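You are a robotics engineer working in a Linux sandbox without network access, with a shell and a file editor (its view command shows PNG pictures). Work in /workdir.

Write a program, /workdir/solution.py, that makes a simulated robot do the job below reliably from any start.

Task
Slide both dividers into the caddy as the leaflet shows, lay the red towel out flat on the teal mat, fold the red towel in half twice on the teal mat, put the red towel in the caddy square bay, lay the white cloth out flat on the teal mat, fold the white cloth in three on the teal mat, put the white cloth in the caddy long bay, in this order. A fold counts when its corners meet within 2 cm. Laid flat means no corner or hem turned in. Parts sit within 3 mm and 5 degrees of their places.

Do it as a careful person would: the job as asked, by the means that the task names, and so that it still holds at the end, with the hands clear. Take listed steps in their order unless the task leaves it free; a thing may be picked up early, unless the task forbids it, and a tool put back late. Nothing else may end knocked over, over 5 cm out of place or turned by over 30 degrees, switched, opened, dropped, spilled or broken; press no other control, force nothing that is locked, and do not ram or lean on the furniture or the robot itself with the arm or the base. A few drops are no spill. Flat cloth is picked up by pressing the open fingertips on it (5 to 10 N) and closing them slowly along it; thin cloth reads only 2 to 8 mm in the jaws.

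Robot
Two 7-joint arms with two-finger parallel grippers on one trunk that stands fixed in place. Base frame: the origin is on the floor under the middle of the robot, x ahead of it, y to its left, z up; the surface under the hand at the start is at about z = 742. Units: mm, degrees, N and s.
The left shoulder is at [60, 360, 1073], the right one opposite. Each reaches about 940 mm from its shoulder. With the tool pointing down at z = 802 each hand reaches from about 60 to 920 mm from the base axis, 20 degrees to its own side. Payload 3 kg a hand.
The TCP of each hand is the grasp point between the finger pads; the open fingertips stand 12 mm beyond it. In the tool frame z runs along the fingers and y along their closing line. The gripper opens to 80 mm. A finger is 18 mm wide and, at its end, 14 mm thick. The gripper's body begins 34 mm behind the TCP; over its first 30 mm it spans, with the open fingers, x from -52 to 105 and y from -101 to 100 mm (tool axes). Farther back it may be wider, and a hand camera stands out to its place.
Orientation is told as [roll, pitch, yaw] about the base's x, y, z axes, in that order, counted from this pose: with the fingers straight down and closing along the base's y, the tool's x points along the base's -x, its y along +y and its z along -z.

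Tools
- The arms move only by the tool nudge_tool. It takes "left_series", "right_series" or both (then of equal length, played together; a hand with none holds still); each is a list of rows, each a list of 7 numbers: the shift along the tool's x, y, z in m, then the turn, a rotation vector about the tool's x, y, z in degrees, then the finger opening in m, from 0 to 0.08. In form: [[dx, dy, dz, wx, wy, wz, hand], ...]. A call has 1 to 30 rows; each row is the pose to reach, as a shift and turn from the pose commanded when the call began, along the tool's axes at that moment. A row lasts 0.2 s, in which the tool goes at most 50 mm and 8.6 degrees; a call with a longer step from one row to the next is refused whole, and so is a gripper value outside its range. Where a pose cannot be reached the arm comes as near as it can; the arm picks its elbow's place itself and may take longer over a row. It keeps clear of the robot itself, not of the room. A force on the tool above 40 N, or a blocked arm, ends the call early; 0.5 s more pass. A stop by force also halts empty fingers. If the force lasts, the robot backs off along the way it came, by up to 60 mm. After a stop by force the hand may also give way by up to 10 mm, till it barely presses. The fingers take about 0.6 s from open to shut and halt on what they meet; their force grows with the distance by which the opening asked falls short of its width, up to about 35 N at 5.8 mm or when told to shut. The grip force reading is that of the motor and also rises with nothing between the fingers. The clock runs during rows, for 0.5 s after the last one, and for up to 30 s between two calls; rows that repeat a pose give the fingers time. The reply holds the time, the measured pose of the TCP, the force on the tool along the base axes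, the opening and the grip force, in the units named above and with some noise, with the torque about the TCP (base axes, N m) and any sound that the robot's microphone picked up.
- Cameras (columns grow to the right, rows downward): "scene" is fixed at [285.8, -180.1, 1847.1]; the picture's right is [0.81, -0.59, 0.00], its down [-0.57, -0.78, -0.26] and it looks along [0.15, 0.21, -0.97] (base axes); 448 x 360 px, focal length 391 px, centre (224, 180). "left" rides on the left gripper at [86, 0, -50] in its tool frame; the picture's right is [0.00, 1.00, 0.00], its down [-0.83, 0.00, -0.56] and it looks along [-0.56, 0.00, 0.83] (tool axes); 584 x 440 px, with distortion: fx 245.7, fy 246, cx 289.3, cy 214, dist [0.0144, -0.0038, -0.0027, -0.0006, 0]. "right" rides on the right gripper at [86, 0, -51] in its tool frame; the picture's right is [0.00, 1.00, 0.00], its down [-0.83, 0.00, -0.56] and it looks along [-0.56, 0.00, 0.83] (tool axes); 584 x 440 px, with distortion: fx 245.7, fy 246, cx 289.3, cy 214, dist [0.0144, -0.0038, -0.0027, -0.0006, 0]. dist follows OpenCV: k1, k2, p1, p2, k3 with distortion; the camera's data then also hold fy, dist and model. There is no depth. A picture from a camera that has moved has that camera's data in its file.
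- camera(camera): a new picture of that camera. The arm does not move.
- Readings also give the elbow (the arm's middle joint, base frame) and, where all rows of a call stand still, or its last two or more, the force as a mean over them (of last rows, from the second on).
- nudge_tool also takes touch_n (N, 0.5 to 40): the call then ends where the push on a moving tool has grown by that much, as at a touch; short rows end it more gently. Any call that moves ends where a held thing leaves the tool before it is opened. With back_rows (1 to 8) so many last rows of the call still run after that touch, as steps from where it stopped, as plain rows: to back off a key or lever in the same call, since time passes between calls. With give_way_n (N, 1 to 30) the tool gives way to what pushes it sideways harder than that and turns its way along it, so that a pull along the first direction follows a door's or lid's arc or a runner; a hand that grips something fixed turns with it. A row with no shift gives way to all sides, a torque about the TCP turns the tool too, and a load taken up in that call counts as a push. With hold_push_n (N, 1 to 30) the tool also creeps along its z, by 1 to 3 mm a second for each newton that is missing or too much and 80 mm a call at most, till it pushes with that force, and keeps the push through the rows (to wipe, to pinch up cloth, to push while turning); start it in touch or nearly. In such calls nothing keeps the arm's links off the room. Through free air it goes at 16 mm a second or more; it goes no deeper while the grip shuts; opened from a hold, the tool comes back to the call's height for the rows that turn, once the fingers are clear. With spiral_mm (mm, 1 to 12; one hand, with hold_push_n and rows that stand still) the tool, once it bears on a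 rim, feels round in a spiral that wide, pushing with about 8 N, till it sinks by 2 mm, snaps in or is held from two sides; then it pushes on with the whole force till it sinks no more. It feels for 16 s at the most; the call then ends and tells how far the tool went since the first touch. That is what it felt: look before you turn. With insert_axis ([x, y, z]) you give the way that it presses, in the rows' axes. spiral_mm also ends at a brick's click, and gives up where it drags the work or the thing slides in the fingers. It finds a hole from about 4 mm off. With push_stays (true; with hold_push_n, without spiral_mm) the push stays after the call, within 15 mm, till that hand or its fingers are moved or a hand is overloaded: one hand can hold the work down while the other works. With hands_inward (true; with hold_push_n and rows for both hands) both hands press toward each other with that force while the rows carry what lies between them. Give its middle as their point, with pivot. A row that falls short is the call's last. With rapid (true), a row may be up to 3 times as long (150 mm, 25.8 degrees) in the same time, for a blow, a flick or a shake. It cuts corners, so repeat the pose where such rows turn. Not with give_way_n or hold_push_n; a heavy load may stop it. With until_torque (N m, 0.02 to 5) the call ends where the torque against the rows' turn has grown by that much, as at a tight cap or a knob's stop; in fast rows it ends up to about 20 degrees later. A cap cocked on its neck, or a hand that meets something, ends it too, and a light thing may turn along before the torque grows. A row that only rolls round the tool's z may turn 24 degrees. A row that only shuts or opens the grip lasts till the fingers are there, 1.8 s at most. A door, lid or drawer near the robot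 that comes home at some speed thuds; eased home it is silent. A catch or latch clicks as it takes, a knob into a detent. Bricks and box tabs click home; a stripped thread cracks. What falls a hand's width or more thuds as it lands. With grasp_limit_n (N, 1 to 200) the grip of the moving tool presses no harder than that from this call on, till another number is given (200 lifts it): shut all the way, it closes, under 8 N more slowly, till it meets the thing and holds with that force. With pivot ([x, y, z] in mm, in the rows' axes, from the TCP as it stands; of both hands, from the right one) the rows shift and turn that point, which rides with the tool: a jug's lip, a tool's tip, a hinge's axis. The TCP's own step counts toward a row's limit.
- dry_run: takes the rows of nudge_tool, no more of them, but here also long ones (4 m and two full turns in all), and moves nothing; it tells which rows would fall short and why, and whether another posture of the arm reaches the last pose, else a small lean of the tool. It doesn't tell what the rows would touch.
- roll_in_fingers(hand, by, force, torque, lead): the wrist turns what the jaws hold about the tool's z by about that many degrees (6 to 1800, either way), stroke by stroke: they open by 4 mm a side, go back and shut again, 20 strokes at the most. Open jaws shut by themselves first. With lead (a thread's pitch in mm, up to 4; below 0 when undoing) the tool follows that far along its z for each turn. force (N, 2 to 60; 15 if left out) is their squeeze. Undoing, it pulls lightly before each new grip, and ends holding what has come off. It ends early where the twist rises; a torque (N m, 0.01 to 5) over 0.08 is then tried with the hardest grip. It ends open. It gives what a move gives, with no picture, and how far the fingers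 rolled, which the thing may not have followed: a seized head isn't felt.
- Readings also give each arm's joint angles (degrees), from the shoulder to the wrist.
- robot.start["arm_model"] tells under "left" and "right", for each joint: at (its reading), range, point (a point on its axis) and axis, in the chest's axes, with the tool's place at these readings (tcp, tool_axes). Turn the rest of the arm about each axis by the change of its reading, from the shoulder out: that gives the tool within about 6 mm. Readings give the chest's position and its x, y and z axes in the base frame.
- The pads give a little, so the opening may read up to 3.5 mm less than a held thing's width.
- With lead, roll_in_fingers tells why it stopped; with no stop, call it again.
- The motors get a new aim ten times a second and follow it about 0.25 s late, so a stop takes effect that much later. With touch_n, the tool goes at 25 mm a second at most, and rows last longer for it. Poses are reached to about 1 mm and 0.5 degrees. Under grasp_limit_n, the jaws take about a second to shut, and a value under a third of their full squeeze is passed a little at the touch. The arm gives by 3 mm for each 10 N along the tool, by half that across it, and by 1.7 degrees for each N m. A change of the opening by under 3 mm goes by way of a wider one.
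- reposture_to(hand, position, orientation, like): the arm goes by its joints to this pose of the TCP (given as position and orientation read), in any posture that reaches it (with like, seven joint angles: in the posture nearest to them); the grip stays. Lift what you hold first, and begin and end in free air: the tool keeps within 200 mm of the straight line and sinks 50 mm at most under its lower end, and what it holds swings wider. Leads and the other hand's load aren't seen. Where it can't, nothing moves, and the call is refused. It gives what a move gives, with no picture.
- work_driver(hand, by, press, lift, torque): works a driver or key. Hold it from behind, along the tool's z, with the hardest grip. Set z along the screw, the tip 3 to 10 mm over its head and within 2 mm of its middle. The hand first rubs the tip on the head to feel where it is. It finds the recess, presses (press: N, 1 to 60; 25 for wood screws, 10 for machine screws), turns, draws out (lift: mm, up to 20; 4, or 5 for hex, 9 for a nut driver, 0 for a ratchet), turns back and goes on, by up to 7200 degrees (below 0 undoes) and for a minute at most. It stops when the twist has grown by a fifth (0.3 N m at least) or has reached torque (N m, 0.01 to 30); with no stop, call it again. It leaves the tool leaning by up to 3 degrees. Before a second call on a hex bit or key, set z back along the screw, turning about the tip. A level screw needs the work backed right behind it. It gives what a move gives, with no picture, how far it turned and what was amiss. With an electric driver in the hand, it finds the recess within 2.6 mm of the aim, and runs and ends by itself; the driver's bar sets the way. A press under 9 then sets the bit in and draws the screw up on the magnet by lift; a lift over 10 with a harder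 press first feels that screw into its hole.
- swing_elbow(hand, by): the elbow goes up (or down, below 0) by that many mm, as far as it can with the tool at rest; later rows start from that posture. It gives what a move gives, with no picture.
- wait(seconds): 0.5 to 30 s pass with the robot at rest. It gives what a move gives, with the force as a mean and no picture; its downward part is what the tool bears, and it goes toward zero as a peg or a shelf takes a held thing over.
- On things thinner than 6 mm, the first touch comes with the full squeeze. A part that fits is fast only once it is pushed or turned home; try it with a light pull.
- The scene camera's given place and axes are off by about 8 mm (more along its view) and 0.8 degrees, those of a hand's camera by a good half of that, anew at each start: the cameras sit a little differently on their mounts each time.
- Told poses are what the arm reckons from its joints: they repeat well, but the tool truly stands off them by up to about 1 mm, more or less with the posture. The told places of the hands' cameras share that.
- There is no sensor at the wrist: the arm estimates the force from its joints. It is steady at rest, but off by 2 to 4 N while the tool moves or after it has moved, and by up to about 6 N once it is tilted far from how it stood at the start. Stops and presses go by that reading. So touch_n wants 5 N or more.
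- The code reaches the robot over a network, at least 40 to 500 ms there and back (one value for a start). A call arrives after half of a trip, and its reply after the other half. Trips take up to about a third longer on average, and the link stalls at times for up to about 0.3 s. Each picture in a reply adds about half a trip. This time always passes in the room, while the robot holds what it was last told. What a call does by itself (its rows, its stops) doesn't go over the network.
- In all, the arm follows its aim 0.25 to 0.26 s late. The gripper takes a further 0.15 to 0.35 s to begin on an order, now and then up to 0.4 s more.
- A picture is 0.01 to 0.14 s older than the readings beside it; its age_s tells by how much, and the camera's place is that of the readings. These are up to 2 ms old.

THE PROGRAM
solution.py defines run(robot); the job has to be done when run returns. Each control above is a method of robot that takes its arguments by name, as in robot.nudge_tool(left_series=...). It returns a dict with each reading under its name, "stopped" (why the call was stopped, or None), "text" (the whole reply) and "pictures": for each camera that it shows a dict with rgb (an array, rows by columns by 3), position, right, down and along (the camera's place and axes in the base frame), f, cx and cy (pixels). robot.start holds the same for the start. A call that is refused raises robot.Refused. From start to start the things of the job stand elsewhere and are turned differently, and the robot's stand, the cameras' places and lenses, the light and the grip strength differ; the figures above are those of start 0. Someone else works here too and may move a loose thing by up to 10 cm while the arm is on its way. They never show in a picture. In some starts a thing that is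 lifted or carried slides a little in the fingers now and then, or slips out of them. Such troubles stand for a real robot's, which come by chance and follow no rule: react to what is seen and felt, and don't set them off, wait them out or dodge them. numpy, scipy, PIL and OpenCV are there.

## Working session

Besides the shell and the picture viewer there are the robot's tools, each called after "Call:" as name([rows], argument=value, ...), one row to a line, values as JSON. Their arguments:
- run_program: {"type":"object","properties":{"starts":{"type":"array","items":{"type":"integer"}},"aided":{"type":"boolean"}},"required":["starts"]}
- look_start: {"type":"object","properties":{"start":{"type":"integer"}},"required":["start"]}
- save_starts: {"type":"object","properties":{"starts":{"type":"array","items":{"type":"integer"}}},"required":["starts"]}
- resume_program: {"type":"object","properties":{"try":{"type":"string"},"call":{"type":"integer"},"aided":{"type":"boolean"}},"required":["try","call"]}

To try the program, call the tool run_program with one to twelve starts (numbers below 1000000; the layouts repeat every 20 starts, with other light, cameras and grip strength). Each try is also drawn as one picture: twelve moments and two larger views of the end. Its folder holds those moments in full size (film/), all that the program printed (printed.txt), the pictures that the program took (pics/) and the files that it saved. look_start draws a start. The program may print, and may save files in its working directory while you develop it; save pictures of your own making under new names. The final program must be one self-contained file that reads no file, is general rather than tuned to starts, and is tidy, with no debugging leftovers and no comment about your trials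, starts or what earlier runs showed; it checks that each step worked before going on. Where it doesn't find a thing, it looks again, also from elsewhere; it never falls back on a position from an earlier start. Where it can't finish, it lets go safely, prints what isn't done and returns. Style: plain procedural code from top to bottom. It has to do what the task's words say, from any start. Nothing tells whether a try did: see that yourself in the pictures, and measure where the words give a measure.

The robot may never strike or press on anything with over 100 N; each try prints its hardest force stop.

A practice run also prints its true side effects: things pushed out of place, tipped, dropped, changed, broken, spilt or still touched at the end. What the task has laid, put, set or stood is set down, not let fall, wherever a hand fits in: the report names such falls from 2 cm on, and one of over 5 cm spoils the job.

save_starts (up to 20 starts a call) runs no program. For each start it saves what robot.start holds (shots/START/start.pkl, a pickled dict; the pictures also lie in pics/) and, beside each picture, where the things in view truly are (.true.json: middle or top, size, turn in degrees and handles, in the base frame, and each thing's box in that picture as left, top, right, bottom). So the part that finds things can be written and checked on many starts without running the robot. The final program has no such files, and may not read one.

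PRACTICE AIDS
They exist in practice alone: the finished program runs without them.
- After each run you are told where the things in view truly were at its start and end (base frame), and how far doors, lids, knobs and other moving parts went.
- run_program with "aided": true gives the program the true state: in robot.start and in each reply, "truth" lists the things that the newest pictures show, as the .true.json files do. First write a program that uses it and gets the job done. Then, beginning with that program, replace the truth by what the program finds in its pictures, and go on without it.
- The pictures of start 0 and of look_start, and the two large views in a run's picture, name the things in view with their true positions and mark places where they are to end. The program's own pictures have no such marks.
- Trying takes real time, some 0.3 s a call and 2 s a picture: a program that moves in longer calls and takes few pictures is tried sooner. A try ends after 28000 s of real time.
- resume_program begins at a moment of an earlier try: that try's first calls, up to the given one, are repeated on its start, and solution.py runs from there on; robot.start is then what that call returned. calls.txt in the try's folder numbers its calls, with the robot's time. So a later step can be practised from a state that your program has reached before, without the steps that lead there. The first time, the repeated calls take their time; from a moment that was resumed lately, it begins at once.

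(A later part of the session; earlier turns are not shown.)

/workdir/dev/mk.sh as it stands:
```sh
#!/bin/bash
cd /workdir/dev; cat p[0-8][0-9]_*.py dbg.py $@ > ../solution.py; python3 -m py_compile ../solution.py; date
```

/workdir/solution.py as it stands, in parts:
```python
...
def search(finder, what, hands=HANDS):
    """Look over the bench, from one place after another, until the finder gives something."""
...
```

```bash
cd /workdir/dev; sed -n 260,500p p60_cloth.py; cat dbg.py e21.py; cat off.py
```

```text
        length, inward = np.linalg.norm(chord), across(unit(chord))
        turn = wrapped(heading(chord) - 90, 10, 180)
        if not 0.48 * CLOTH_SIDE < length < 1.06 * CLOTH_SIDE or not -48 < turn < 68:
            continue
        between = np.roll(border, -first["index"], axis=0)[:(second["index"] - first["index"]) % len(border)]
        bulge = (between - first["tip"]) @ inward
        doubt = (first["flaw"] + second["flaw"] + abs(length - CLOTH_SIDE + 10) / 30 + max(-bulge.min() - 4, 0) / 10
                 + max(bulge.max() - 12, 0) / 20 + abs(turn) / 60 - inward @ trailed)
        if doubt > 16:
            continue
        ends = dict(zip(HANDS, sorted((first, second), key=lambda corner: -corner["tip"] @ across(towards(turn)))))
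        grips, by_edge = grips_for(border, ends, inward, turn)
        if grips:
            doubt += sum(max(np.linalg.norm(grips[hand]["end"] - ends[hand]["tip"]) - 42, 0) for hand in HANDS) / 15
            hems.append({"grips": grips, "by edge": by_edge, "ends": ends, "turn": turn, "inward": inward, "doubt": doubt})
    return min(hems, key=lambda hem: hem["doubt"], default=None)


def haul(cloth, hem):
    """Slide the whole cloth, with this hem trailing, to where both hands reach its corners; returns its new middle."""
    shifts = [(length + 2 * abs(angle), length, towards(heading(hem["inward"]) + angle + TUNE["hturn"]))
              for length in range(0, 260, 10) for angle in range(-180, 180, 10)]
    for _, length, way in sorted(shifts, key=lambda shift: shift[0]):
        shift = (length + 40) * way
        places = from_mat(cloth["border"] + shift)
        if (places[:, 0].min() > -165 and places[:, 1].min() > -150 and places[:, 1].max() < 358
                and all(in_reach(hand, dict(grip, start=grip["start"] + length * way)) for hand, grip in hem["grips"].items())):
            spot = TUNE["hshare"] * hem["ends"]["left"]["tip"] + (1 - TUNE["hshare"]) * hem["ends"]["right"]["tip"] + 60 * hem["inward"]
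            grip = surface_grip(cloth["border"], spot, hem["inward"])
            for hand in sorted(HANDS, key=lambda each: stretch_to(each, spot)):
                if grip and in_reach(hand, dict(grip, pose=turned(easy_yaw(hand, hem["inward"])))):
                    log("FETCH", grip["end"], shift, hand)  #D
                    drag(hand, dict(grip, pose=turned(easy_yaw(hand, hem["inward"]))), grip["end"] + shift, 12)
                    return cloth["middle"] + shift
    return trail_corner(cloth)


def trail_corner(cloth):
    """Trail the cloth across the mat by its best corner on the far right."""
    corner = max(corners_of(cloth), key=lambda corner: corner["tip"] @ towards(mat_heading() - 50) - 15 * corner["flaw"])
    log("DRAW", corner["tip"], corner["flaw"])  #D
    closing = across(corner["inward"])
    grip = surface_grip(cloth["border"], corner["tip"], closing)
    hand = "left" if grip["end"][1] > 60 else "right"
    drag(hand, dict(grip, pose=upright(hand, easy_yaw(hand, closing))), on_mat(55, -115), 25)
    return on_mat(0, 0)


def square_corners(cloth):
    """The corners of a cloth that lies about square to the mat, by (far or near, left or right) as 1 or -1."""
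    ahead = towards(wrapped(cloth["angle"], mat_heading(), 90))
    return {(far, left): cloth["border"][np.argmax(cloth["border"] @ (far * ahead + left * across(ahead)))]
            for far in (1, -1) for left in (1, -1)}


def lies_flat(cloth):
    corners = square_corners(cloth)
    sides = [np.linalg.norm(corners[a, b] - corners[b, -a]) for a, b in corners]
    log("sides", np.array(sides), cloth["area"])  #D
    return min(sides) > CLOTH_SIDE - 26 and cloth["gap"] < 22 and cloth["area"] > 0.885 * CLOTH_SIDE ** 2


def flatten(colour, near):
    trailed = np.array([TUNE["prefer"], 0.0])
    for _ in range(TUNE["rounds"]):
        cloth = see_cloth(colour, near)
        near = cloth["middle"]
        dcloth(colour, cloth)  #D
        if lies_flat(cloth) and np.linalg.norm(near - work_place()) < 25:
            return cloth
        hem = best_hem(cloth, trailed)
        beyond = [hand for hand in HANDS if hem and not in_reach(hand, hem["grips"][hand])]
        try:
            if not hem:
                near = trail_corner(cloth)
            elif beyond:
                trailed = 2 * hem["inward"]
                near = haul(cloth, hem)
            else:
                log("LAY", hem["grips"]["left"]["end"], hem["grips"]["right"]["end"], hem["turn"], hem["doubt"], hem["by edge"])  #D
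                trailed = 1.5 * lay_out(hem)
                near = work_place()
        except Trouble as trouble:
            print(f"{CLOTH_NAME[colour]}: {trouble}")
            log("TROUBLE", trouble); show()  #D
            let_go()
    dcloth(colour, see_cloth(colour, near))  #D
    raise Trouble(f"the {CLOTH_NAME[colour]} does not lie flat")


def cloth_axes(cloth):
    """The directions of a squarely laid cloth's edges that point away from the robot and to its left."""
    ahead = towards(wrapped(cloth["angle"], mat_heading(), 90))
    return ahead, across(ahead)


def crease_spot(cloth, side, way, share):
    """A point just inside the edge on this side, so far along it in this direction, and the end of that edge."""
    through = cloth["middle"] + (CLOTH_SIDE / 2 - 35) * side
    first, last = (edge_point(cloth["border"], through, each) for each in (-way, way))
    spot = edge_point(cloth["border"], first + share * (last - first), side) - 17 * side
    return spot, spot + (1 - share) * (last - first)


def face_grip(spot, pose):
    return {"start": spot, "end": spot, "wide": 44.0, "pose": pose}


def fold_in_half(cloth):
    """Lift the cloth along its middle until both halves hang, and trail it sideways onto the mat, crease to the right."""
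    ahead, left = cloth_axes(cloth)
    sides = {"left": -1, "right": 1}
    pinch({hand: face_grip(crease_spot(cloth, side * ahead, left, 0.5)[0], turned(heading(ahead), 8.0)) for hand, side in sides.items()})
    gap, ahead, way = hands_gap() + 2, towards(mat_heading()), -across(towards(mat_heading()))
    end = work_place() + 40 * way
    steps = [(cloth["middle"], 70), (end - 150 * way, 135), (end - 145 * way, 130), (end - 20 * way, 16), (end, 7)]
    carry({hand: [(over_mat(xy + side * gap / 2 * ahead, height), turned(mat_heading(), 8.0)) for xy, height in steps]
           for hand, side in sides.items()}, step=18.0, rest=1)
    release(HANDS)
    return end - 45 * way


def far_edge_grips(cloth, layers):
    """Edge pinches for both far corners of a folded cloth."""
    corners, (ahead, left) = square_corners(cloth), cloth_axes(cloth)
    grips = {hand: corner_grip(cloth["border"], corners[1, SIDE[hand]], -ahead, -SIDE[hand] * left, heading(ahead) - 90 * SIDE[hand], layers)
             for hand in HANDS}
    if not all(grips.values()) or np.linalg.norm(grips["left"]["end"] - grips["right"]["end"]) < 92:
        raise Trouble("there is no room for both hands on the edge")
    log("GRIPS", grips["left"]["end"], grips["right"]["end"])  #D
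    return grips


def fold_again(cloth):
    """Take the far end of the doubled cloth by both corners and lay it on the near end."""
    ahead, _ = cloth_axes(cloth)
    grips = far_edge_grips(cloth, 2)
    pinch_pair(grips)
    goals = {}
    for hand, grip in grips.items():
        end = edge_point(cloth["border"], grip["end"], -ahead) + (grip["bite"] - TUNE["over"]) * ahead
        reach, goals[hand] = np.linalg.norm(end - grip["end"]) / 2, []
        for share, height, lean in ((0.12, 0.33 * reach, 0.2), (0.35, 0.58 * reach, 0.6), (0.55, 0.6 * reach, 0.9),
                                    (0.8, 0.33 * reach + 8, 1), (0.97, TUNE["foldh"] + 7, 1), (1, TUNE["foldh"], 1)):
            pose = leaning(upright(hand, heading(ahead) - 90 * SIDE[hand], 0), -ahead, lean * TUNE["tilt"])
            goals[hand].append((at(grip["end"] + share * (end - grip["end"]), STATE["mat"]["z"] + height) - TIP * pose[:, 2], pose))
    carry(goals, step=16.0, rest=1)
    shot("left", "t_%04d_fold" % STATE["reading"]["time"])  #D
    release(HANDS)
    return cloth["middle"] - CLOTH_SIDE / 4 * ahead


def fold_in_three(cloth):
    """Pinch a crease a third of the way in from the far hem and draw it over to the near hem."""
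    ahead, left = cloth_axes(cloth)
    spots = {hand: crease_spot(cloth, SIDE[hand] * left, -ahead, 1 / 3) for hand in HANDS}
    pinch({hand: face_grip(spots[hand][0], upright(hand, heading(ahead) - 90 * SIDE[hand])) for hand in HANDS})
    carry({hand: [(over_mat(spots[hand][1] + (20 - TUNE["zover"] + back) * ahead, height),)
                  for back, height in ((130, 30), (75, 42), (25, 24), (0, 8))] for hand in HANDS}, step=16.0, rest=1)
    shot("left", "t_%04d_fold" % STATE["reading"]["time"])  #D
    release(HANDS)
    return cloth["middle"] - CLOTH_SIDE / 3 * ahead


def stow_square(cloth):
    """Take the folded towel by both ends of its last crease and trail it into the square bay."""
    ahead, _ = cloth_axes(cloth)
    grips = far_edge_grips(cloth, 4)
    pinch_pair(grips)
    held, gap = (grips["left"]["end"] + grips["right"]["end"]) / 2, hands_gap()
    hanging = np.linalg.norm(edge_point(cloth["border"], held, -ahead) - held)
    turn = wrapped(STATE["caddy"]["angle"], 0, 90)
    way, bay, high = towards(turn), bay_middle("red"), hanging + CADDY_HEIGHT + 25
    end = bay + (hanging - grips["left"]["bite"]) / 2 * way
    carry(together(side_by_side(held - 0.25 * hanging * ahead, gap, 0.6 * hanging, heading(ahead)),
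                   side_by_side(held - 0.6 * hanging * ahead, gap, high, heading(ahead))), step=16.0)
    shot("left", "t_%04d_hang" % STATE["reading"]["time"]); tshow("red towel")  #D
    carry(side_by_side(bay - 84 * way, gap, high, turn), step=18.0, rest=3)
    carry(together(side_by_side(bay - 80 * way, gap, hanging + 10, turn), side_by_side(end - 18 * way, gap, 40, turn),
                   side_by_side(end, gap, TUNE["stowh"] + 2, turn)), step=12.0, rest=1)
    shot("left", "t_%04d_stow" % STATE["reading"]["time"])  #D
    drop_edge(HANDS, way, 36.0)
    move({hand: (position(hand) + 90 * UP,) for hand in HANDS}, step=16.0)


def stow_strip(cloth):
    """Take the folded cloth by its left end and trail it into the long bay."""
    ahead, left = cloth_axes(cloth)
    corners = square_corners(cloth)
    if TUNE["side"]:
        grip = corner_grip(cloth["border"], corners[1, 1], -ahead, -left, heading(ahead) + 90, 3)
    else:
        grip = edge_grip(cloth["border"], edge_point(cloth["border"], cloth["middle"], left), -left, heading(ahead), 3)
    if not grip:
        raise Trouble("there is no room for the fingers on the edge")
    park("left")
    pinch({"right": grip})
    hanging = np.linalg.norm(edge_point(cloth["border"], grip["end"], -left) - grip["end"])
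    way, bay, high = -towards(wrapped(STATE["caddy"]["angle"], 0, 180)), bay_middle("white"), hanging + 80
    yaw = yaw_and_lean("right", grip["pose"])[0]
    pose = turned(yaw + wrapped(heading(way) - heading(left)))
    end = bay + (hanging - CLOTH_SIDE / 2 + 2) * way + 0.7 * ((grip["end"] - cloth["middle"]) @ across(left)) * across(way) * TUNE["side"]
    carry({"right": [(over_mat(grip["end"] - 0.25 * hanging * left, 0.6 * hanging), turned(yaw)),
                     (over_mat(grip["end"] - 0.6 * hanging * left, high),)]}, step=20.0)
    shot("right", "t_%04d_hang" % STATE["reading"]["time"]); tshow("white cloth")  #D
    carry({"right": (over_mat(bay - 140 * way, high), pose)}, step=20.0, rest=4)
    carry({"right": [(over_mat(bay - 136 * way, hanging + 14),), (over_mat(end - 22 * way, 42),), (over_mat(end, TUNE["stowh"] + 4),)]}, step=14.0, rest=1)
    shot("right", "t_%04d_stow" % STATE["reading"]["time"])  #D
    if TUNE["side"]:
        set_grip({"right": 36.0})
    else:
        drop_edge(["right"], way, 34.0)
    move({"right": (position("right") + 90 * UP,)}, step=16.0)


def bay_middle(colour):
    inner = CADDY_SIZE / 2 - CADDY_WALL
    if colour == "red":
        return in_caddy(STATE["caddy"], (SHORT_SLOT - 2 - inner) / 2, (LONG_SLOT + 2 + inner) / 2)
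    return in_caddy(STATE["caddy"], 0, (LONG_SLOT - 2 - inner) / 2)


def do_red():
    cloth = flatten("red", np.array([450.0, 310.0]))
    cloth = see_cloth("red", fold_in_half(cloth))
    dcloth("red", cloth, "F1")  #D
    cloth = see_cloth("red", fold_again(cloth))
    dcloth("red", cloth, "F2")  #D
    stow_square(cloth)


def do_white():
    cloth = flatten("white", np.array([620.0, 300.0]))
    cloth = see_cloth("white", fold_in_three(cloth))
    dcloth("white", cloth, "F1")  #D
    stow_strip(cloth)


# ---- debugging helpers (not part of the final program)
import pickle, time, json
_T0 = time.time()
_STARTS = [[440.7, 390.9, 1061.3, 482.9, -54.1, 1009.8], [567.7, 380.4, 1040.0, 558.8, -120.7, 1001.8], [484.6, 297.8, 989.7, 409.2, -33.4, 1062.1], [543.4, 417.4, 992.3, 481.3, -61.7, 1011.0], [444.5, 288.9, 980.6, 482.6, -48.0, 1041.8], [448.1, 360.9, 1049.0, 538.0, -112.3, 989.2], [492.8, 434.7, 1067.6, 621.3, -107.8, 1082.1], [507.5, 372.0, 1026.2, 482.2, -53.0, 1015.3], [522.2, 314.7, 1016.4, 407.7, -43.5, 1079.7], [492.3, 339.7, 1021.4, 600.6, -125.3, 1082.4], [548.1, 420.9, 1014.2, 406.9, -55.6, 1047.4], [482.6, 345.3, 1042.8, 408.4, -41.6, 1068.1], [538.2, 365.0, 1080.3, 478.6, -78.6, 1016.0], [399.6, 351.4, 1047.3, 577.4, -138.1, 985.7], [511.2, 396.5, 981.2, 581.6, -145.9, 1032.3], [469.8, 300.3, 1062.8, 667.0, -125.9, 1005.1], [430.6, 339.7, 1015.6, 409.0, -33.8, 1086.0], [574.8, 385.6, 1053.0, 409.4, -35.6, 1048.1], [544.4, 383.7, 1066.9, 615.1, -102.4, 1083.8], [452.5, 311.0, 1042.3, 614.8, -114.5, 1047.4]]
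def variant(robot):
    p = np.array(robot.start["left_position"] + robot.start["right_position"])
    return int(np.argmin([np.linalg.norm(p - q) for q in _STARTS]))
def log(*a):
    with open("log.txt", "a") as f:
        print("[%.0f|%.0f]" % (STATE["reading"]["time"], time.time() - _T0), *[np.round(x, 1).tolist() if isinstance(x, (np.ndarray, float, np.floating)) else x for x in a], file=f)
def show(tag="", hands=HANDS):
    r = STATE["reading"]
    log(tag, *[f"{h[0]}: {r[h+'_position']} {r[h+'_orientation']} F{r[h+'_wrist_force']} w{r[h+'_grip_width']} g{r[h+'_grasp_force']}" for h in hands], r["stopped"] or "")
def tfind(name, r=None):
    for t in (r or STATE["reading"]).get("truth") or []:
        if t["name"] == name: return t
def tshow(name, tag=""):
    t = tfind(name)
    if t and "own_corners" in t: log(tag, name, [[int(v) for v in c] for c in t["own_corners"]], "open", 100*t["lies_open"], "top", t["top_z"])
    elif t: log(tag, name, t.get("centre"), t.get("yaw"), t.get("tilt"))
    return t
def shot(cam, name):
    r = STATE["robot"].camera(camera=cam)
    q = dict(r["pictures"][cam]); q["truth"] = r.get("truth"); q["cam"] = cam
    q["read"] = {k: v for k, v in STATE["reading"].items() if k not in ("pictures", "truth", "arm_model")}
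    pickle.dump(q, open(name + ".pkl", "wb"))
    if r.get("truth"): STATE["reading"]["truth"] = r["truth"]
    return q
def dbegin(robot):
    STATE.update(robot=robot, reading=robot.start, grip={h: (0.0 if robot.start[h + "_grasp_force"] > 10 else robot.start[h + "_grip_width"]) for h in HANDS})
    STATE.update(balance={h: np.ones(3, np.float32) for h in HANDS}, mount={h: np.zeros(6) for h in HANDS}, mat={"z": SURFACE})
_N = [0]
def look(hand):
    _N[0] += 1
    r = STATE["robot"].camera(camera=hand)
    q = dict(r["pictures"][hand]); q["truth"] = r.get("truth"); q["cam"] = hand
    q["read"] = {k: v for k, v in STATE["reading"].items() if k not in ("pictures", "truth", "arm_model")}
    q["state"] = {k: v for k, v in STATE.items() if k not in ("robot", "reading")}
    import sys
    q["caller"] = [sys._getframe(k).f_code.co_name for k in (1, 2)]
    pickle.dump(q, open("v%03d.pkl" % _N[0], "wb"))
    if r.get("truth"): STATE["reading"]["truth"] = r["truth"]
    log("look", _N[0], hand, *q["caller"])
    return view_of(q, hand)
def dcloth(colour, b, tag=""):
    log("CLOTH", _N[0], tag, b["middle"], b["angle"], "LxW", b["length"], b["width"], "gap", b["gap"], "area%", 100 * b["area"] / CLOTH_SIDE ** 2)
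    tshow(CLOTH_NAME[colour])
def quick(robot):
    """Stand-in for the survey: one calibration of the left camera."""
    STATE["mat"] = {"middle": np.array([525.0, 40.0]), "angle": 0.0, "length": 340.0, "width": 320.0, "z": 742.0}
    STATE["caddy"] = {"middle": np.array([510.0, -295.0]), "angle": 0.0}
    park("right"); calibrate("left")
def quickstate():
    STATE["mat"] = {"middle": np.array([525.0, 40.0]), "angle": 0.0, "length": 340.0, "width": 320.0, "z": 742.0}
    STATE["caddy"] = {"middle": np.array([510.0, -295.0]), "angle": 0.0}
def quick_dividers():
    """Open loop, for cloth experiments only."""
    park("right")
    for kind, y in (("long", 472.5), ("short", 417.0)):
        plate = standing_plate(kind, (510.0, y), 0.0, 794.0); goal = seated_plate(kind)
        held = take_divider("left", plate, goal)
        hover, pose = hand_for(held, goal, 70)
        go({"left": [(at(position("left"), hover[2]),), (hover, pose)]}, step=40.0)
        settle("left", *hand_for(held, goal, 42))
        move({"left": hand_for(held, goal, -2)}, step=5.0, touch_n=9); show("put " + kind, ["left"])
        set_grip({"left": 20.0}); go({"left": (position("left") + 90 * UP,)})
def quick_red_away():
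    grip = {"start": np.array([449.0, 309.0]), "end": np.array([449.0, 309.0]), "wide": 70.0, "pose": turned(-45)}
    pinch({"left": grip})
    move({"left": [(np.array([449.0, 309.0, 1000.0]),), (np.array([450.0, -225.0, 1000.0]), turned(-45)), (np.array([450.0, -225.0, 830.0]),)]})
    set_grip({"left": 60.0}); move({"left": (np.array([450.0, -225.0, 980.0]),)})
def run(robot):
    dbegin(robot); v=variant(robot)
    col=('red','white')[v%2]; k=v//2
    TUNE.update(prefer=1.0*(col=='red'), rounds=5)
    if col=='red': TUNE.update([dict(), dict(tilt=0,bite=(34,34,40,48),foldh=24), dict(tilt=10,bite=(34,30,40,36),foldh=22,stowh=24)][k%3])
    else: TUNE.update([dict(drop=26,hshare=0.4), dict(drop=34,hturn=-8,side=1), dict(drop=42,hshare=0.4,hturn=-4,bite=(34,34,34,42))][k%3])
    log(col,TUNE)
    try:
        quickstate()
        try: quick_dividers()
        except Trouble as t: log('DIV',t); set_grip({'left':40.0})
        feel_mat('left'); calibrate('left')
        if col=='white': quick_red_away()
        (do_red if col=='red' else do_white)()
        park('left'); look_down('right',bay_middle(col),300); log('CLOTH',_N[0],'END',bay_middle(col)); tshow(CLOTH_NAME[col])
    except Trouble as t:
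        print('FAILED',t)
# offline helpers
import glob,pickle,sys,os
os.chdir('/workdir')
for f in sorted(glob.glob('dev/p[0-9][0-9]_*.py')): exec(open(f).read())
STATE.update(balance={h:np.ones(3,np.float32) for h in HANDS}, mount={h:np.zeros(6) for h in HANDS})
np.set_printoptions(precision=2,suppress=True,linewidth=200)
def load(f):
    p=pickle.load(open(f,'rb')); STATE['reading']=p['read']; return view_of(p,p['cam'])
def runs(n): return [d for d in sorted(glob.glob(f'runs/{n:03d}_*'),key=lambda d:int(d.split('start')[1]))]
def tile(ims,cols,out,sc=1):
    ims=[np.clip(i,0,255).astype(np.uint8) for i in ims]
    ims=[cv2.resize(i,None,fx=sc,fy=sc,interpolation=cv2.INTER_AREA if sc<1 else cv2.INTER_CUBIC) if sc!=1 else i for i in ims]
    H=max(i.shape[0] for i in ims);W=max(i.shape[1] for i in ims)
    ims=[cv2.copyMakeBorder(i,0,H-i.shape[0]+2,0,W-i.shape[1]+2,0) for i in ims]
    while len(ims)%cols: ims.append(np.zeros_like(ims[0]))
    cv2.imwrite(out,np.vstack([np.hstack(ims[j:j+cols]) for j in range(0,len(ims),cols)])[:,:,::-1])
def log(*a): print(*[np.round(x, 1).tolist() if isinstance(x, (np.ndarray, float, np.floating)) else x for x in a])
def show(*a): pass
def tshow(*a): pass
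def loadv(d,n):
    p=pickle.load(open(f'{d}/v{n:03d}.pkl','rb')); STATE.update(p['state']); STATE['reading']=p['read']
    v=view_of(p,p['cam']); v['truth']={t['name']:t for t in p['truth'] or []}; v['caller']=p['caller']; return v
def calls(d): return [(int(l.split()[2]),l.split()[3:]) for l in open(d+'/log.txt') if l.split()[1:2]==['look']]
```

```bash
cd /workdir/dev; cat p40_dividers.py; cat sheet.py
```

```text
# ---------------------------------------------------------------- the dividers
# A plate is a dict of its middle, its length and its frame: along it, through it, and up its height.

def standing_plate(kind, xy, angle, top):
    return {"middle": at(xy, top - DIVIDER_HEIGHT / 2), "length": DIVIDER_LENGTH[kind],
            "frame": Rotation.from_euler("z", angle, degrees=True).as_matrix()}


def plate_point(plate, along=0.0, through=0.0, up=0.0):
    return plate["middle"] + plate["frame"] @ [along, through, up]


def shifted(plate, change):
    """The plate shifted along and turned about its own axes."""
    return dict(plate, middle=plate_point(plate, *change[:3]),
                frame=plate["frame"] @ Rotation.from_rotvec(change[3:], degrees=True).as_matrix())


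def seated_plate(kind):
    """Where the leaflet has this divider."""
    caddy = STATE["caddy"]
    top = rim_level() - CADDY_HEIGHT + CADDY_WALL + DIVIDER_HEIGHT
    if kind == "long":
        return standing_plate(kind, in_caddy(caddy, 0, LONG_SLOT), caddy["angle"], top)
    left = (LONG_SLOT + DIVIDER_THICKNESS / 2 + CADDY_SIZE / 2 - CADDY_WALL) / 2
    return standing_plate(kind, in_caddy(caddy, SHORT_SLOT, left), caddy["angle"] - 90, top)


def fit_plate(view, plate, free, reaches=(9, 3, 2), lowest=-math.inf):
    """Fit the plate to its yellow outline above the lowest level, changing only the free ones of its six freedoms.

    Returns the plate and how many points of the outline agree with it.
    """
    half = np.array([plate["length"], DIVIDER_THICKNESS, DIVIDER_HEIGHT]) / 2
    signal = light(view, (0, 0.2, -1))
    near_yellow = ndimage.binary_dilation(colour_mask(view["rgb"], "yellow"), iterations=2).astype(np.float32)
    for reach in reaches:
        eye = (view["place"] - plate["middle"]) @ plate["frame"]
        edges = []
        for (a, b, run), sign_a, sign_b in itertools.product(((0, 1, 2), (1, 2, 0), (2, 0, 1)), (-1, 1), (-1, 1)):
            if (sign_a * eye[a] > half[a]) == (sign_b * eye[b] > half[b]):
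                continue
            ends = np.zeros((2, 3))
            ends[:, a], ends[:, b], ends[:, run] = sign_a * half[a], sign_b * half[b], (-half[run], half[run])
            start, end = (plate_point(plate, *point) for point in ends)
            if min(start[2], end[2]) < lowest:
                ends[:, 2] = np.maximum(ends[:, 2], lowest - plate["middle"][2])
                start, end = (plate_point(plate, *point) for point in ends)
                if run != 2:
                    continue
            if run != 1:
                pixels = edge_pixels(view, signal, start, end, unit(plate["middle"] - (start + end) / 2), reach, 1.0)
                if len(pixels):
                    edges.append((ends, pixels[sample(near_yellow, pixels[None])[0] > 0.5]))

        def moved(values):
            change = np.zeros(6)
            change[list(free)] = values
            return shifted(plate, change)

        def errors(values):
            trial = moved(values)
            return np.concatenate([values / 30] + [misses(view, pixels, plate_point(trial, *ends[0]), plate_point(trial, *ends[1]))
                                                   for ends, pixels in edges])

        best = least_squares(errors, np.zeros(len(free)), loss="cauchy", f_scale=max(0.6, reach / 6)).x
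        agreeing = int(np.sum(np.abs(errors(best)[len(free):]) < 1.0))
        plate = moved(best)
    return plate, agreeing


def spot_divider(view, kind):
    """The rough place of the divider's upper edge, taking it to be standing, and the breadth it shows."""
    top = seated_plate(kind)["middle"][2] + DIVIDER_HEIGHT / 2
    for part in blobs(ndimage.binary_closing(colour_mask(view["rgb"], "yellow") & (view["free"] > 0)), 120):
        points = on_plane(view, np.argwhere(part)[:, ::-1], top * UP)[:, :2]
        middle, angle, length, width = box_round(points)
        if 0.8 < length / DIVIDER_LENGTH[kind] < 1.1 and width < 80:
            sideways = across(towards(angle))
            middle = middle + sideways * np.sign((middle - view["place"][:2]) @ sideways) * max(width / 2 - 2, 0)
            return standing_plate(kind, middle, angle, top), width
    return None


def find_divider(kind):
    """Find the divider; the long one's frame is turned so that its ribs lie as they must in the caddy."""
    plate, _ = search(lambda view: spot_divider(view, kind), kind + " divider")
    hand = nearer_hand(plate["middle"])
    park(other(hand))
    sideways = plate["frame"][:2, 1] * np.sign((np.array([400.0, 200.0 * SIDE[hand]]) - plate["middle"][:2]) @ plate["frame"][:2, 1])
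    for aside, height in ((150, 380), (-150, 400)):
        view = look_down(hand, plate["middle"][:2] + aside * sideways, height)
        plate, width = spot_divider(view, kind) or (plate, None)
        if width is None:
            continue
        if width > 40:
            raise Trouble("the divider lies flat")
        plate, agreeing = fit_plate(view, plate, (0, 1, 5), (6, 3, 2))
        log("found", plate["middle"], heading(plate["frame"][:, 0]), width, agreeing)  #D
        if agreeing < 45:
            continue
        if kind == "long":
            view = look_down(hand, plate["middle"][:2], 300)
            blueness = tints(view["rgb"])[1]
            ways = [shifted(plate, [0, 0, 0, 0, 0, turn]) for turn in (0, 180)]
            ribs = [sample(blueness, pixels_of(view, [[plate_point(way, SHORT_SLOT + along, through, 6)
                                                       for along in (-5, -4, 4, 5) for through in (5, 6, 7)]])).mean()
                    for way in ways]
            log("ribs", np.array(ribs) * 10)  #D
            plate = ways[int(np.argmin(ribs))]
        return plate
    raise Trouble(f"the {kind} divider was not made out")


def in_hand(hand, plate):
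    return dict(plate, middle=(plate["middle"] - position(hand)) @ axes(hand), frame=axes(hand).T @ plate["frame"])


def out_of_hand(hand, held):
    return dict(held, middle=position(hand) + axes(hand) @ held["middle"], frame=axes(hand) @ held["frame"])


def hand_for(held, plate, raised=0.0):
    """The waypoint that puts the held plate in the given one's place, or so much above it."""
    pose = plate["frame"] @ held["frame"].T
    return plate["middle"] + raised * UP - pose @ held["middle"], pose


def check_holding(hand, what):
    if not holding(hand):
        raise Trouble(f"the {what} is not in the fingers")


def take_divider(hand, plate, goal):
    """Grip the standing plate by its upper edge, at a spot that the hand can also bring to the goal, and lift it."""
    options = []
    for along, turn in itertools.product(np.arange(-plate["length"] / 2 + 42, plate["length"] / 2 - 41, 7.0), (0, 180)):
        if plate["length"] > 200 and abs(along - SHORT_SLOT) < 24:
            continue
        yaws = [wrapped(heading(each["frame"][:, 0]) + turn, -70 * SIDE[hand]) for each in (plate, goal)]
        stretch = max(stretch_to(hand, plate_point(each, along)) for each in (plate, goal))
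        options.append((abs(along) + 10 * max(stretch - REACH + 8, 0) + sum(abs(yaw + 40 * SIDE[hand]) for yaw in yaws),
                        along, yaws[0]))
    _, along, yaw = min(options)
    spot = plate_point(plate, along, 0, DIVIDER_HEIGHT / 2 - 11)
    go({hand: (spot + 70 * UP, turned(yaw), 24.0)})
    if move({hand: (spot,)}, step=14.0, rest=1):
        raise Trouble("the fingers met something over the divider")
    set_grip({hand: 0.0}, 2)
    check_holding(hand, "divider")
    held = in_hand(hand, plate)
    held["middle"][1] = 0.0
    held["frame"] = np.round(held["frame"])
    go({hand: (spot + 70 * UP,)}, step=15.0)
    return held


def look_along(hand, held):
    """Measure the caddy with the holding hand's camera, first setting that by the plate, which runs midway between the fingers."""
    view = look(hand)
    half = np.array([[0.0, DIVIDER_THICKNESS / 2, 0.0], [0.0, -DIVIDER_THICKNESS / 2, 0.0]]) @ axes(hand).T
    plate = out_of_hand(hand, held)
    middle = (position(hand) - plate["middle"]) @ plate["frame"][:, 0]
    run = np.sign(axes(hand)[:, 0] @ plate["frame"][:, 0])
    start, end = (plate_point(plate, middle + run * reach, 0, DIVIDER_HEIGHT / 2) for reach in (30, 70))
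    flanks = [edge_pixels(view, light(view, (0, 0.2, -1)), start + side, end + side, -unit(side), 12, 1.0) for side in half]
    if min(len(flank) for flank in flanks) >= 15:
        offset = np.mean([np.median((on_plane(view, flank, start, plate["frame"][:, 2]) - start) @ axes(hand)[:, 1]) for flank in flanks])
        log("through", offset * 10, [len(flank) for flank in flanks])  #D
        if abs(offset) < 3:
            STATE["mount"][hand] = STATE["mount"][hand] + offset * np.array([-1.15, 0, 0, 0, 0.22, 0])
            view = mounted(view, STATE["mount"][hand])
    caddy = fit_caddy(view, STATE["caddy"])
    log("along", caddy and (caddy["middle"].round(2).tolist(), round(caddy["angle"], 2)))  #D
    if caddy is None:
        raise Trouble("the caddy is not where it was")
    STATE["caddy"] = caddy


def look_from_side(hand, held):
    """Measure with the other hand's camera, against the caddy, how far along, how high and how level the plate is held."""
    plate = out_of_hand(hand, held)
    sideways = plate["frame"][:, 1] * -SIDE[hand] * np.sign(plate["frame"][1, 1])
    go({other(hand): (*camera_pose(plate["middle"] + 320 * sideways + 200 * UP, heading(-sideways), -24.0), 80.0)}, rest=1)
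    view = look(other(hand))
    yellow = ndimage.binary_opening(colour_mask(view["rgb"], "yellow"))
    points = (on_plane(view, np.argwhere(yellow)[:, ::-1], plate["middle"], sideways) - plate["middle"]) @ plate["frame"]
    points = points[(np.abs(points[:, 0]) < plate["length"] / 2 + 30) & (np.abs(points[:, 2]) < 48 + 0.2 * np.abs(points[:, 0]))]
    if len(points) < 400:
        raise Trouble("the divider was not seen in the fingers")
    middle, angle, _, _ = box_round(points[:, [0, 2]])
    plate, agreeing = fit_plate(view, shifted(plate, [middle[0], 0, middle[1], 0, -angle, 0]), (0, 1, 2, 4), (7, 3, 2))
    caddy = fit_caddy(view, STATE["caddy"])
    if agreeing < 45 or caddy is None:
        raise Trouble("the divider was not made out over the caddy")
    along = towards(caddy["angle"])
    error = (caddy["middle"] - STATE["caddy"]["middle"]) @ along
    new = in_hand(hand, dict(plate, middle=plate["middle"] - at(error * along, 0)))
    new["middle"][1] = 0.0
    log("side", agreeing, "caddy err", error, "d", new["middle"] - held["middle"], Rotation.from_matrix(new["frame"] @ held["frame"].T).as_rotvec(degrees=True), "now", out_of_hand(hand, new)["middle"])  #D
    return new


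def plate_width(view):
    """How broad the held plate shows to its own hand's camera, which changes at once if it shifts in the fingers."""
    return colour_mask(view["rgb"], "yellow")[60:160, 200:380].sum() / 100


def aim_divider(hand, kind, held):
    """Bring the held divider over the caddy, measure both, and bring it over its slots."""
    clear = CADDY_HEIGHT + 38
    caddy = STATE["caddy"]
    left = LONG_SLOT if kind == "long" else 62.0
    lengthwise = standing_plate(kind, in_caddy(caddy, 0, left), caddy["angle"], rim_level() + 14)
    if abs(wrapped(heading(hand_for(held, lengthwise)[1][:, 0]), 180) - 180) > 100 and kind == "short":
        lengthwise = shifted(lengthwise, [0, 0, 0, 0, 0, 180])
    hover, pose = hand_for(held, lengthwise, clear)
    go({hand: [(at(position(hand), hover[2]),), (hover, pose)]}, step=30.0, rest=1)
    check_holding(hand, "divider")
    look_along(hand, held)
    held = look_from_side(hand, held)
    tshow(kind + " divider")  #D
    if kind == "short":
        park(other(hand))
    hover, pose = hand_for(held, seated_plate(kind), clear)
    go({hand: (hover, pose)}, step=30.0, rest=1)
    check_holding(hand, "divider")
    if kind == "short":
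        look_along(hand, held)
    return held


def slide_in(hand, kind, held):
    """Lower the held divider into its slots, aiming afresh whenever it catches."""
    depth = CADDY_HEIGHT - CADDY_WALL
    for along, through, turn in ((0, 0, 0), (0, 0, 0), (0.7, 0, 0.2), (-0.7, 0, -0.2), (0, 0.8, 0), (0, -0.8, 0),
                                 (0.7, 0.6, -0.2), (-0.7, -0.6, 0.2)):
        try:
            held = aim_divider(hand, kind, held)
        except Trouble as trouble:
            print(f"{kind} divider: {trouble}")
            log("TROUBLE aim", trouble); show()  #D
            check_holding(hand, "divider")
            find_caddy()
            continue
        goal = shifted(seated_plate(kind), [along, through, 0, 0, 0, turn])
        if kind == "short":
            go({hand: [hand_for(held, shifted(goal, [-2.5, 0, 0, 0, 0, 0]), raised) for raised in (depth + 24, depth + 8)]},
               step=15.0)
        else:
            go({hand: hand_for(held, goal, depth + 14)}, step=15.0)
        settle(hand, *hand_for(held, goal, depth + 4))
        show("settled", [hand]); log("want", hand_for(held, goal, depth + 4)[0])  #D
        before = plate_width(look(hand))
        tshow(kind + " divider")  #D
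        why = move({hand: hand_for(held, goal, depth - 12)}, step=3.0, touch_n=9)
        after = plate_width(look(hand))
        show("entered", [hand]); log("width", before, after); tshow(kind + " divider")  #D
        if why or abs(after - before) > 0.07 * before:
            continue
        move({hand: hand_for(held, goal, -4.0)}, step=5.0, touch_n=9)
        show("bottom", [hand]); tshow(kind + " divider")  #D
        if out_of_hand(hand, held)["middle"][2] - goal["middle"][2] < 6:
            return
    raise Trouble(f"the {kind} divider does not go into its slots")


def is_seated(hand, kind):
    """Whether the divider's upper edge runs where it should, seen slantwise."""
    goal = seated_plate(kind)
    sideways = goal["frame"][:2, 1] * np.sign((SHOULDER[hand] - goal["middle"][:2]) @ goal["frame"][:2, 1])
    spot = at(goal["middle"][:2] + 190 * sideways, goal["middle"][2] + 260)
    go({hand: [(at(position(hand), max(position(hand)[2], spot[2] - 150)),), (*camera_pose(spot, heading(-sideways), 5.0), 80.0)]}, rest=1)
    view = look(hand)
    plate, agreeing = fit_plate(view, goal, (0, 2, 4), (6, 3, 2), rim_level() + 2)
    rises = [plate_point(plate, end)[2] - goal["middle"][2] for end in (-goal["length"] / 2, goal["length"] / 2)]
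    log("seated?", agreeing, np.array(rises), (plate["middle"] - goal["middle"]) @ goal["frame"])  #D
    return agreeing >= 25 and max(np.abs(rises)) < 2.5


def fit_divider(kind):
    for _ in range(4):
        try:
            plate = find_divider(kind)
            hand = nearer_hand(plate["middle"])
            held = take_divider(hand, plate, seated_plate(kind))
            slide_in(hand, kind, held)
            set_grip({hand: 20.0})
            go({hand: (position(hand) + 60 * UP,)})
            park(other(hand))
            if is_seated(hand, kind):
                return
        except Trouble as trouble:
            print(f"{kind} divider: {trouble}")
            log("TROUBLE", trouble); show(); shot("scene", f"trouble{int(STATE['reading']['time'])}"); tshow(kind + " divider"); tshow("caddy")  #D
            let_go()
    raise Trouble(f"the {kind} divider is not in its place")
# usage: sheet.py run [starts...] : plan pictures at each CLOTH line, one row per start
exec(open('/workdir/dev/off.py').read())
n=int(sys.argv[1]); want=[int(a) for a in sys.argv[2:]]; rows=[]; S=int(os.environ.get('S',190)); C=int(os.environ.get('C',8))
for d in runs(n):
    s=int(d.split('start')[1])
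    if want and s not in want: continue
    ims=[]; L=[l.split() for l in open(d+'/log.txt')]
    for i,l in enumerate(L):
        if l[1:2]==['CLOTH']:
            v=loadv(d,int(l[2])); txt=' '.join(l); mid=np.array(eval(txt[txt.index('[',2):txt.index(']',txt.index('[',2))+1]))
            c=plan(v,STATE['mat']['z']+2,mid,175,1.0); im=cv2.resize(np.clip(c['rgb']*1.15,0,255).astype(np.uint8),(S,S),interpolation=cv2.INTER_AREA)
            for t in v['truth'].values():
                if 'own_corners' in t:
                    for p in t['own_corners']: cv2.circle(im,tuple(int(x) for x in ((np.array(p[:2])-c['origin'])*S/351)[::-1]),3,(0,255,0))
            act=[m[1] for m in L[i+1:i+4] if m[1] in('LAY','DRAW','LIFT','TAUT','TUG','FETCH')]
            cv2.putText(im,f"{s}:{l[2]} {act[0] if act else ''}",(2,11),0,0.4,(255,255,0),1); ims.append(im)
    if os.environ.get('LAST'): ims=ims[-int(os.environ['LAST']):]
    if not os.environ.get('PACK'):
        while len(ims)%C: ims.append(np.zeros((S,S,3),np.uint8))
    rows+=ims
tile(rows,C,'v/a.png')
```

```bash
cd /workdir/dev; cat > undefined.py <<'E'
import ast,sys,builtins
src=open('/workdir/solution.py').read(); tree=ast.parse(src)
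glob=set(dir(builtins))
for n in tree.body:
    if isinstance(n,(ast.FunctionDef,ast.ClassDef)): glob.add(n.name)
    elif isinstance(n,(ast.Import,ast.ImportFrom)):
        for a in n.names: glob.add((a.asname or a.name).split('.')[0])
    else:
        for m in ast.walk(n):
            if isinstance(m,ast.Name) and isinstance(m.ctx,ast.Store): glob.add(m.id)
used=set()
for n in tree.body:
    if isinstance(n,ast.FunctionDef):
        loc=set()
        for m in ast.walk(n):
            if isinstance(m,ast.Name) and isinstance(m.ctx,ast.Store): loc.add(m.id)
            if isinstance(m,ast.arg): loc.add(m.arg)
            if isinstance(m,ast.FunctionDef): loc.add(m.name)
            if isinstance(m,ast.ExceptHandler) and m.name: loc.add(m.name)
            if isinstance(m,ast.Import):
                for a in m.names: loc.add(a.name)
        for m in ast.walk(n):
            if isinstance(m,ast.Name) and isinstance(m.ctx,ast.Load):
                used.add(m.id)
                if m.id not in loc and m.id not in glob: print('UNDEFINED',n.name,m.id,m.lineno)
        loads={m.id for m in ast.walk(n) if isinstance(m,ast.Name) and isinstance(m.ctx,ast.Load)}
        un=[x for x in loc if x not in loads and x!='_' and x!=n.name]
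        if un and '-v' in sys.argv: print('unused local',n.name,un)
    else:
        used|={m.id for m in ast.walk(n) if isinstance(m,ast.Name) and isinstance(m.ctx,ast.Load)}
if '-v' in sys.argv: print('unused',[g for g in glob-set(dir(builtins)) if g not in used])
import re
t=re.search(r'TUNE = dict\((.*?)\)\n\n',src,re.S)
if t:
    keys=set(re.findall(r'(\w+)=',t.group(1)))
    print('TUNE missing',set(re.findall(r'TUNE\["(\w+)"\]',src))-keys,'unused',keys-set(re.findall(r'TUNE\["(\w+)"\]',src)))
E
./mk.sh e21.py; python3 undefined.py -v
```

```text
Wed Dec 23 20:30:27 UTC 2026
unused local yaw_and_lean ['x', 'y']
unused local blobs ['count']
unused local quick ['robot']
unused ['json', 'fit_divider', 'force', 'survey', 'quick']
TUNE missing set() unused {'inset'}
```

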